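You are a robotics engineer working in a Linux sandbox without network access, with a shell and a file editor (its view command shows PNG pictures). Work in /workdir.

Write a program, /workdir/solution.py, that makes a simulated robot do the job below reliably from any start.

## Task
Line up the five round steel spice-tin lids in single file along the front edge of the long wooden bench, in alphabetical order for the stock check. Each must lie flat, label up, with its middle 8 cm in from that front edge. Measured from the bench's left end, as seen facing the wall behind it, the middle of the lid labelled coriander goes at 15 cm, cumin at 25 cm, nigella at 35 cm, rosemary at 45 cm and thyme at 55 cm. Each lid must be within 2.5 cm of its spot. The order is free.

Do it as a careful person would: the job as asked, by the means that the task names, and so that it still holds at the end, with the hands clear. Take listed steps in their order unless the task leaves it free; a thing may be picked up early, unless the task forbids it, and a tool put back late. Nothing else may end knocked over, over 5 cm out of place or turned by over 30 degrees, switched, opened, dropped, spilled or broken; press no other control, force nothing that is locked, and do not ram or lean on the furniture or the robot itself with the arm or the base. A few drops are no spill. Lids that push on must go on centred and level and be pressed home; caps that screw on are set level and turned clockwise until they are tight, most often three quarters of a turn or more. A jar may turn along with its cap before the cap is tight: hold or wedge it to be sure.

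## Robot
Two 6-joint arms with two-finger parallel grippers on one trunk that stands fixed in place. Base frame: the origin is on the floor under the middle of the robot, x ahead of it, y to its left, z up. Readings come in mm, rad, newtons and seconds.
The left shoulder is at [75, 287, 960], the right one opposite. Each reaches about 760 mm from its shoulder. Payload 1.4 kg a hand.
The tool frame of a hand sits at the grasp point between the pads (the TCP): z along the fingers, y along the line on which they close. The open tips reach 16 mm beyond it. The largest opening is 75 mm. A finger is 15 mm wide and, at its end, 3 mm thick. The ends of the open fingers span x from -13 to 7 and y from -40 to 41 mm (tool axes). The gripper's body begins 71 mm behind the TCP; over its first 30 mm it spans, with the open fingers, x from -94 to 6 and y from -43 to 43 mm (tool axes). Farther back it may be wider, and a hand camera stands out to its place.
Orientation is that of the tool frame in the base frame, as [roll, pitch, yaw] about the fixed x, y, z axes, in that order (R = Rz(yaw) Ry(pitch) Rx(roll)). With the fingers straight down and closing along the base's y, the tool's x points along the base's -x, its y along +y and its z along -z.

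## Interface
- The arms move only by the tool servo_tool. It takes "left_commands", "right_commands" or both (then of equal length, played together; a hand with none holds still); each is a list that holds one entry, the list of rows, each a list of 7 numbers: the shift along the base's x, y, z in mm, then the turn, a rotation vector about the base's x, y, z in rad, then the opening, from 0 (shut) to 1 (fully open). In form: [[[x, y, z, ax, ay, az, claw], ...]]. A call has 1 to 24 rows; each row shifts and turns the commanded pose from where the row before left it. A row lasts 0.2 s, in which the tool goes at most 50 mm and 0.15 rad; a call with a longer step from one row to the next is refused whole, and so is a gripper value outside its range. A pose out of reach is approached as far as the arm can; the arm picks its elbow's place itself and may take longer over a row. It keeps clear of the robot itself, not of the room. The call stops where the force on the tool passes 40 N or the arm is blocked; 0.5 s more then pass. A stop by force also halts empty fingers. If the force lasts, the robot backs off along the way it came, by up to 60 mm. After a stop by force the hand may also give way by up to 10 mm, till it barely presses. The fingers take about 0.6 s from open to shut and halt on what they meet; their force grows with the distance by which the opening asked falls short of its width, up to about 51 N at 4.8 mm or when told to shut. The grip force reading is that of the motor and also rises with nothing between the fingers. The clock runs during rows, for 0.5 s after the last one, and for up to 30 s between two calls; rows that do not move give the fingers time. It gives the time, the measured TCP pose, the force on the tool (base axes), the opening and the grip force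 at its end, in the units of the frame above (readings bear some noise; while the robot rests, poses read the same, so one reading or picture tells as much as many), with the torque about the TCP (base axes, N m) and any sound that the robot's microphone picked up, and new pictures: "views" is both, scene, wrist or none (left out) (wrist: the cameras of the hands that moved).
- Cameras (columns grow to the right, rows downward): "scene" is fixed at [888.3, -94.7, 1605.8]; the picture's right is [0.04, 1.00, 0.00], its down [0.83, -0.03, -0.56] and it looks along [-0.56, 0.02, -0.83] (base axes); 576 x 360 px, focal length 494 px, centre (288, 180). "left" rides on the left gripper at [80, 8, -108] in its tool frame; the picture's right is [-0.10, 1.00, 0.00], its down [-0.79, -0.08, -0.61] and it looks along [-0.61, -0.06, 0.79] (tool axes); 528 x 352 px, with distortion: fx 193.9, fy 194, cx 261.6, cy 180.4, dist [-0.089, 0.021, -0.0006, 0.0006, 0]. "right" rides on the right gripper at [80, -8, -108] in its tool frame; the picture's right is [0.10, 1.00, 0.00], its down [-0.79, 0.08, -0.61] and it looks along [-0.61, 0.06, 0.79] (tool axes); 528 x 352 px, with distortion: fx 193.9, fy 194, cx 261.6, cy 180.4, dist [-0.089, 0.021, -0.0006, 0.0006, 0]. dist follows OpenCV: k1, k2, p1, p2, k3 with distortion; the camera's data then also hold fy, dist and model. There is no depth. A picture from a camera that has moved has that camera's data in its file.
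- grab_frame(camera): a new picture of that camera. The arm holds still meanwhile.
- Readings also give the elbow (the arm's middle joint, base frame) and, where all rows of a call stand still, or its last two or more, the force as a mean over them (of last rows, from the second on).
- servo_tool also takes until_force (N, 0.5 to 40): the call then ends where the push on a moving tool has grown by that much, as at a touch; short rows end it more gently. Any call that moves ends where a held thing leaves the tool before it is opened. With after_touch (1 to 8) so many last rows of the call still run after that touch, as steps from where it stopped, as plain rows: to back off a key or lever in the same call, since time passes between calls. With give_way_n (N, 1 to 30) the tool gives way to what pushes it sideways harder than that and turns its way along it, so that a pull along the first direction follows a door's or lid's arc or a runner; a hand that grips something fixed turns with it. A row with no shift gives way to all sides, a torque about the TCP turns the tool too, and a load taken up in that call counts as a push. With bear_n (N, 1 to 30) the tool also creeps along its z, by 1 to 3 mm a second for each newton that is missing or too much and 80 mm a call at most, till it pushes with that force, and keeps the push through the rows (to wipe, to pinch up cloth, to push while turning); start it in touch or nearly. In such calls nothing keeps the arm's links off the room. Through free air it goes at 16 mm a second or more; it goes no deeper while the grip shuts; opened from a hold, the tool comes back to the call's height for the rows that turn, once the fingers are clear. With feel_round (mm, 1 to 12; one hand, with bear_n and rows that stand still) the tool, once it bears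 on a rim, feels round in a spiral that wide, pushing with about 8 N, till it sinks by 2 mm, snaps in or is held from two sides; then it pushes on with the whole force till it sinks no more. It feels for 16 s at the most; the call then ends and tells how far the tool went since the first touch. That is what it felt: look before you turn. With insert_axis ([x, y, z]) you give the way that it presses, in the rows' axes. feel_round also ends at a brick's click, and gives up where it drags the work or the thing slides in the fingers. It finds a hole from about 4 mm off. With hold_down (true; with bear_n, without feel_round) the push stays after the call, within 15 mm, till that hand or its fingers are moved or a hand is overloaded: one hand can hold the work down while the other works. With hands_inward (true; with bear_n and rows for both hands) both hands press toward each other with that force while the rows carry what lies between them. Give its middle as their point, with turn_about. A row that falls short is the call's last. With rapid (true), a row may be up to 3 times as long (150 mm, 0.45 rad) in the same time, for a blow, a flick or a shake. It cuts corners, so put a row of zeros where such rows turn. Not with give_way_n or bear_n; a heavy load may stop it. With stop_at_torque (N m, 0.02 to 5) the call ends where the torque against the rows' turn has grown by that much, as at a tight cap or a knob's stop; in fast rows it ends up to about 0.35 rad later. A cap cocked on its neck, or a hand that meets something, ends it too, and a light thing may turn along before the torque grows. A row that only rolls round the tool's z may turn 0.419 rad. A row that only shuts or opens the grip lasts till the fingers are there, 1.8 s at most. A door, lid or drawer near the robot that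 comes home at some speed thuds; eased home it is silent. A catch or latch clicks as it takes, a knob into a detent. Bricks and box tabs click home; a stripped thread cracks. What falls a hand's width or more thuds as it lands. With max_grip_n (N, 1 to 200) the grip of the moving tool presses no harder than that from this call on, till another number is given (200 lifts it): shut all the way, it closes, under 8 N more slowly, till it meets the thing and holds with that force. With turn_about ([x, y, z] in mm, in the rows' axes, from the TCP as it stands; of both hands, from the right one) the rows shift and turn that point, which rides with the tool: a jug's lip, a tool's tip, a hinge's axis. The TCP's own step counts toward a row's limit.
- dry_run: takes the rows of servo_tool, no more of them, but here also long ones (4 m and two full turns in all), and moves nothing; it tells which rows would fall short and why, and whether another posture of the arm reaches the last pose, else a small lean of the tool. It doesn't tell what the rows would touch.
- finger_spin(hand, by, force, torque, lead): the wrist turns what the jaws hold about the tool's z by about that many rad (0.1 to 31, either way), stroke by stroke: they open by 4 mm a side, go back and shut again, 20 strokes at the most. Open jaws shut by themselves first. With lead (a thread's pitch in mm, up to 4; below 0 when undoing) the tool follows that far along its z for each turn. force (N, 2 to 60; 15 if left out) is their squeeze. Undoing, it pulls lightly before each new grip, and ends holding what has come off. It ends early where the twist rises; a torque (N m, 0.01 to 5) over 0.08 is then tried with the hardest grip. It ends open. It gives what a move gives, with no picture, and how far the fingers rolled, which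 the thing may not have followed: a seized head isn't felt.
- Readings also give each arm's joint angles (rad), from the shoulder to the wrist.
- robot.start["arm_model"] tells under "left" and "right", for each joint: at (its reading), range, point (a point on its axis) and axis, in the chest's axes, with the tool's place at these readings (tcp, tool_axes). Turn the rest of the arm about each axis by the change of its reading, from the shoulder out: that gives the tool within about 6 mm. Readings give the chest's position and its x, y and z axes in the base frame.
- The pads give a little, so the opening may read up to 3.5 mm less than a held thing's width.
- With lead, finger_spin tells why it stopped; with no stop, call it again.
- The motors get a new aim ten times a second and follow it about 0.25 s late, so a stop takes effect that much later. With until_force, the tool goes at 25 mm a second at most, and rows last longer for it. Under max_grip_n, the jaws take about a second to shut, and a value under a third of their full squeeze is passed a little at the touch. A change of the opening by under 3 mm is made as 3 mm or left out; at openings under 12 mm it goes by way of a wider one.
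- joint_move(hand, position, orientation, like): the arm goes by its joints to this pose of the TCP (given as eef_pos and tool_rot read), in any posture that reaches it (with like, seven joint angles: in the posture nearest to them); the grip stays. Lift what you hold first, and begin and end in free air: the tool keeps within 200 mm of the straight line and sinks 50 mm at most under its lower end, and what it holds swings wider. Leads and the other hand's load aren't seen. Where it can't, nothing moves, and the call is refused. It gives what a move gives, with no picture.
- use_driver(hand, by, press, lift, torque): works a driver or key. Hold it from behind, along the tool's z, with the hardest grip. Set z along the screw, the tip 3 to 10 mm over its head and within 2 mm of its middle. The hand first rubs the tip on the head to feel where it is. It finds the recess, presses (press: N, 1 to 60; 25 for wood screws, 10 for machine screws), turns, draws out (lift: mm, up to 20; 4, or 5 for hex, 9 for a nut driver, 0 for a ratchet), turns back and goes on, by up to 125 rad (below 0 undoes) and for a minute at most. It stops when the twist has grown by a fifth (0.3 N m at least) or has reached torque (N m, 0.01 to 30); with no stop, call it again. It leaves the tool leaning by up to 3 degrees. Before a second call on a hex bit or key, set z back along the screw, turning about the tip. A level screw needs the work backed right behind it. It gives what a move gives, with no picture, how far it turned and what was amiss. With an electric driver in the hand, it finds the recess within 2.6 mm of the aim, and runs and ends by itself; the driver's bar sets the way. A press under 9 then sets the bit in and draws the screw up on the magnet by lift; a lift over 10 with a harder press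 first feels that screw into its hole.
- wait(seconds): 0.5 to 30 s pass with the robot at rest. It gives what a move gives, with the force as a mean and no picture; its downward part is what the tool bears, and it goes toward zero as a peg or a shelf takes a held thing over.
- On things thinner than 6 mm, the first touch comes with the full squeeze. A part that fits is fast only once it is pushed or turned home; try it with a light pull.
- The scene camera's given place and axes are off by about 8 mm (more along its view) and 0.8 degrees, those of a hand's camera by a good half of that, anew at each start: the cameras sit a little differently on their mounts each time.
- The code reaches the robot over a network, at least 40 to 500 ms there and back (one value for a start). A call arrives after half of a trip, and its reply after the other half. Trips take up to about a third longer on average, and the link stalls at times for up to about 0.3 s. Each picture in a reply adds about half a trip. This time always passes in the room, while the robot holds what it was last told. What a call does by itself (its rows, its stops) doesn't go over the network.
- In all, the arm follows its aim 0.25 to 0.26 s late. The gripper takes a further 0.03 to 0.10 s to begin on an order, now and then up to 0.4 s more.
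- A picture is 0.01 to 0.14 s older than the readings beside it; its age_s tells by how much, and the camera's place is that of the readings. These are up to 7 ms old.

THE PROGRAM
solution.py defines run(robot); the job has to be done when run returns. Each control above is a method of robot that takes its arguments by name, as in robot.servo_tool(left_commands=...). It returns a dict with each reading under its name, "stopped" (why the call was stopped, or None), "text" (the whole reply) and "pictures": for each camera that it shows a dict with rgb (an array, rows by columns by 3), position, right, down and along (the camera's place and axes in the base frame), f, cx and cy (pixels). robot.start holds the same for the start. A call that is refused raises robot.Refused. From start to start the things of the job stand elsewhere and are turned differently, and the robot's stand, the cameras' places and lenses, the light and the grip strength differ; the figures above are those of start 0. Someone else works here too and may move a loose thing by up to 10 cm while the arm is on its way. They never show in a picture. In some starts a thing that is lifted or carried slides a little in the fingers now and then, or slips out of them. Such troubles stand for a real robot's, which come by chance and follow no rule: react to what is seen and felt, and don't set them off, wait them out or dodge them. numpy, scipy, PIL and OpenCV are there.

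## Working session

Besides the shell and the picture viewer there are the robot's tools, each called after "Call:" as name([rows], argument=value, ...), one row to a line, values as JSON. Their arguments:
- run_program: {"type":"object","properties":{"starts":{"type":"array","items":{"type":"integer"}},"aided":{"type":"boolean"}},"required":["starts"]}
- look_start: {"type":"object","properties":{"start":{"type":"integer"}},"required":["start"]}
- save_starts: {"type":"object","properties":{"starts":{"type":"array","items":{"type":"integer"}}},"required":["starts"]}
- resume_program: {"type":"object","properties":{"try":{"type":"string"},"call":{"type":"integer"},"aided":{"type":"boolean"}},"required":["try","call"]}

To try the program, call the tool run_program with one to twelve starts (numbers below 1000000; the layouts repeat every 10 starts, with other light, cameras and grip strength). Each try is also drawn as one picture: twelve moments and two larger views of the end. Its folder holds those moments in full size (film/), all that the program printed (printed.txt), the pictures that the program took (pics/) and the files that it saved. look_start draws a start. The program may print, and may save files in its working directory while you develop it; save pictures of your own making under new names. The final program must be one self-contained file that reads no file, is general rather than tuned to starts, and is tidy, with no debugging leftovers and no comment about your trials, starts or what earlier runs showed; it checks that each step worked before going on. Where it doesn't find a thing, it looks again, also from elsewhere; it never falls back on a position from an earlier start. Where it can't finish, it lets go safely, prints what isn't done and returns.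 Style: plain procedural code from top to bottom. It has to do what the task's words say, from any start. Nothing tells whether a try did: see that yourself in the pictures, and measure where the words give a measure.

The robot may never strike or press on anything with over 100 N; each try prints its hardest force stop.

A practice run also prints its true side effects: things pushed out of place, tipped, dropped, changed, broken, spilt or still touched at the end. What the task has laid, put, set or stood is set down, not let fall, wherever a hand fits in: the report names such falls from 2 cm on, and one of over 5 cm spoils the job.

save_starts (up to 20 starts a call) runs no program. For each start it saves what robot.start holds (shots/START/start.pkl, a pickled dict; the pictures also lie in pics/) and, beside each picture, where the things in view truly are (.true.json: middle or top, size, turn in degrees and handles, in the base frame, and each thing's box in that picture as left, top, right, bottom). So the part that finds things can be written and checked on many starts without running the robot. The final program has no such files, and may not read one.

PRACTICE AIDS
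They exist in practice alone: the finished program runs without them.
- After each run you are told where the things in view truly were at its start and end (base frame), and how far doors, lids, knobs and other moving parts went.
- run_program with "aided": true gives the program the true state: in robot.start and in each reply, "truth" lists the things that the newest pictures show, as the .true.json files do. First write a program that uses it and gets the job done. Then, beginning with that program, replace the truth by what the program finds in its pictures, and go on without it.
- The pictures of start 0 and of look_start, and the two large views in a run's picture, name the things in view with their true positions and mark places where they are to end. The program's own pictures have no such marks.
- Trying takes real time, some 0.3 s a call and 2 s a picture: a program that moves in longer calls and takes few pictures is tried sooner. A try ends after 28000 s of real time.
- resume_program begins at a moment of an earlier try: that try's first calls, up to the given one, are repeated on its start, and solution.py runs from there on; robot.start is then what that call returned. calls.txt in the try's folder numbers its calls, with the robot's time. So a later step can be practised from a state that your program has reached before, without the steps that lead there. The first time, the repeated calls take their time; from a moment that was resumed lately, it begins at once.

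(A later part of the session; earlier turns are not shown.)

```bash
cat /tmp/bash_jobs.1000/73030eb3c9d9/stdout /tmp/bash_jobs.1000/73030eb3c9d9/stderr; grep -E '_scene|^True' /tmp/rp/041_start5000.txt
```

```text
038_start4010 places 10
038_start4021 places 10
038_start4032 places 10
038_start4043 places 8
038_start4054 places 10 111_scene [426. -70.]->[422. -76.] 124_scene [422. -76.]->[426. -70.]
038_start4065 places 10
038_start4076 places 10
038_start4087 places 8
038_start4098 places 10
038_start4109 places 10
038_start4115 places 10
038_start4128 places 10
041_start5000 places 10 111_scene [436.  40.]->[431.  32.]
041_start5011 places 9
041_start5022 places 10
041_start5033 places 10
041_start5044 places 10
041_start5055 places 10
041_start5066 places 10
041_start5077 places 10
041_start5088 places 10
041_start5099 places 9 113_scene [ 424. -121.]->[ 421. -127.] 128_scene [ 421. -127.]->[ 424. -121.]
041_start5108 places 10
041_start5116 places 10
f0f8cef35fb8bb943a3b52095c1b796f  solution.py
f0f8cef35fb8bb943a3b52095c1b796f  dev/final_v8.py
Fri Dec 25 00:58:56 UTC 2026
True 816.5198192287204 [350.2 381.4]
025_scene thy(540,-346|0.53 0.96 s1.00) ros(590,-141|0.53 0.94 s1.00) cor(530,-56|0.44 0.93 s1.00) nig(530,-226|0.50 0.92 s1.00) cum(570,54|0.43 0.90 s1.00)
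031_scene thy(540,-346|0.53 0.96 s1.00) ros(590,-141|0.53 0.94 s1.00) cor(530,-56|0.44 0.93 s1.00) nig(530,-226|0.50 0.92 s1.00) cum(570,54|0.43 0.89 s1.00)
044_scene thy(540,-346|0.53 0.96 s1.00) ros(590,-141|0.53 0.94 s1.00) cor(530,-56|0.44 0.92 s1.00) nig(530,-226|0.50 0.92 s1.00) cor(429,129|0.32 0.88 s1.00)
050_scene thy(540,-346|0.53 0.96 s1.00) ros(590,-141|0.53 0.94 s1.00) cor(530,-56|0.44 0.93 s1.00) cor(429,129|0.32 0.88 s1.00) nig(530,-226|0.50 0.92 s0.88)
066_scene thy(540,-346|0.53 0.96 s1.00) ros(590,-141|0.53 0.95 s1.00) cor(530,-56|0.44 0.93 s1.00) nig(436,40|0.34 0.88 s1.00) cor(429,129|0.32 0.88 s1.00)
077_scene ros(590,-141|0.53 0.94 s1.00) cor(530,-56|0.44 0.93 s1.00) nig(436,40|0.34 0.89 s1.00) cor(429,129|0.32 0.88 s1.00) thy(541,-346|0.53 0.94 s0.90)
092_scene ros(590,-141|0.53 0.95 s1.00) cor(530,-56|0.44 0.93 s1.00) thy(431,-166|0.39 0.93 s1.00) cor(429,129|0.32 0.89 s1.00) nig(436,40|0.34 0.88 s1.00)
098_scene ros(590,-141|0.53 0.95 s1.00) cor(530,-56|0.44 0.93 s1.00) thy(431,-166|0.39 0.91 s1.00) cor(429,129|0.32 0.88 s1.00) nig(436,40|0.34 0.88 s0.92)
111_scene ros(590,-141|0.53 0.94 s1.00) cor(530,-56|0.44 0.93 s1.00) thy(431,-166|0.39 0.92 s1.00) nig(431,32|0.34 0.90 s1.00) cor(429,129|0.32 0.87 s1.00)
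116_scene ros(590,-141|0.53 0.94 s1.00) thy(431,-166|0.39 0.92 s1.00) cor(530,-56|0.44 0.91 s1.00) cor(429,130|0.32 0.88 s1.00) ros(427,26|0.34 0.87 s0.77)
131_scene ros(590,-141|0.53 0.94 s1.00) thy(431,-166|0.39 0.93 s1.00) cor(430,229|0.29 0.92 s1.00) nig(431,32|0.34 0.91 s1.00) cor(429,129|0.32 0.87 s1.00)
138_scene cor(430,229|0.29 0.92 s1.00) ros(591,-141|0.53 0.93 s0.98) nig(431,32|0.34 0.91 s1.00) cor(429,129|0.32 0.87 s1.00)
151_scene thy(431,-166|0.39 0.92 s1.00) cor(430,229|0.29 0.92 s1.00) nig(431,32|0.34 0.90 s1.00) ros(432,-67|0.37 0.90 s1.00) cor(429,129|0.32 0.88 s1.00)
161_scene thy(431,-166|0.39 0.92 s1.00) cor(430,230|0.29 0.92 s1.00) ros(432,-67|0.37 0.91 s1.00) nig(431,32|0.34 0.90 s1.00) cor(429,129|0.32 0.87 s1.00)
```

View /workdir/dev/o.png

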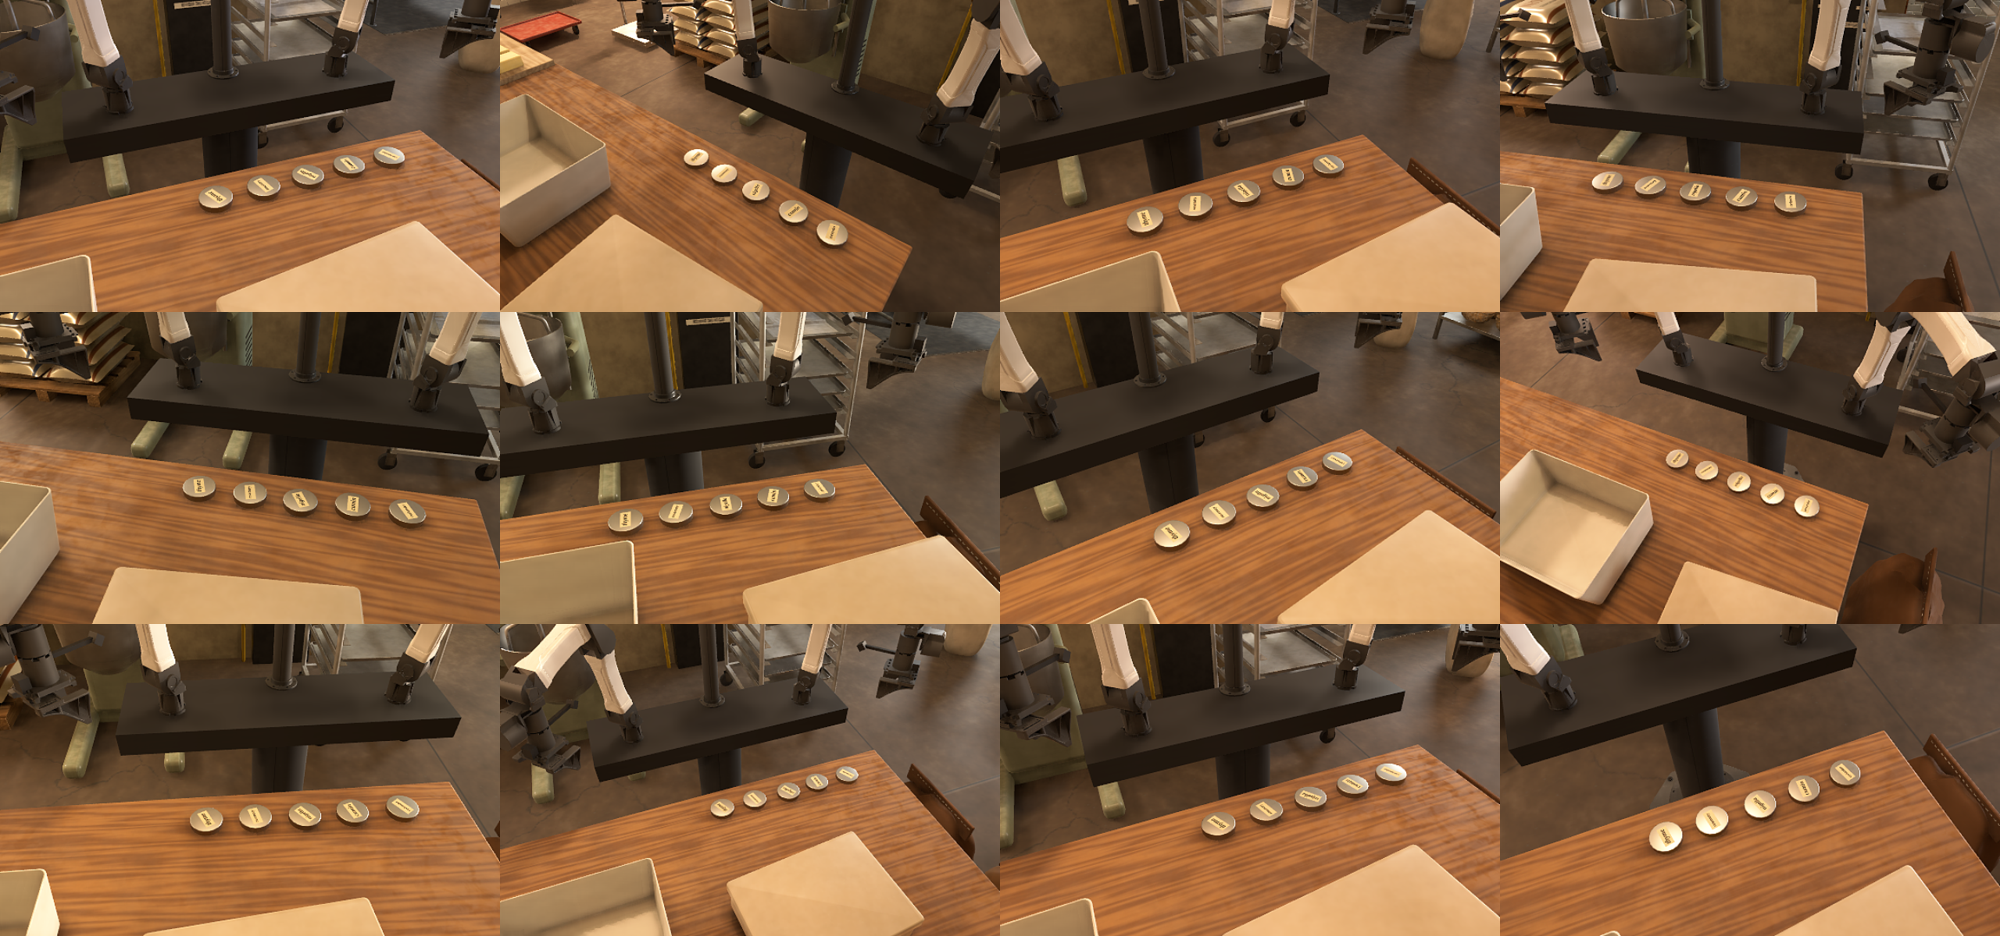

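```bash
cd /workdir && for d in runs/*_start5; do echo "== $d ($(wc -l < $d/calls.txt) calls)"; tail -n 3 $d/printed.txt | cut -c1-220; done; md5sum solution.py
```

```text
== runs/004_start5 (25 calls)
up right t 37.7 cmd [482.9 -82.4 923.5] err [-20.2 -53.   -5.6] rot [ 1.2  1.6 -3.3] F [4.4, 3.3, 0.7] w 75.1 0.1 q [0.37, 0.288, 0.0, 1.81, 0.449, 1.52, -0.021] None
goal right t 39.1 cmd [ 426.3 -102.   916.5] err [-24.  -54.4  -6.6] rot [ 1.1  2.1 -3.4] F [0.1, 1.7, -1.2] w 75.1 0.1 q [0.372, 0.072, 0.0, 2.1, 0.386, 1.506, -0.035] None
park right t 41.6 cmd [ 310.6 -391.1 1001. ] err [-22.4 -52.1  -4.6] rot [ 0.3  0.4 -3.6] F [-5.3, 4.9, -2.9] w 75.1 0.0 q [-0.539, 0.164, 0.0, 1.585, 1.401, 1.571, -0.127] None
== runs/006_start5 (218 calls)
Not done: not at their spots: thyme
== runs/008_start5 (116 calls)
Done: all five lids lie at their spots.
f0f8cef35fb8bb943a3b52095c1b796f  solution.py
```

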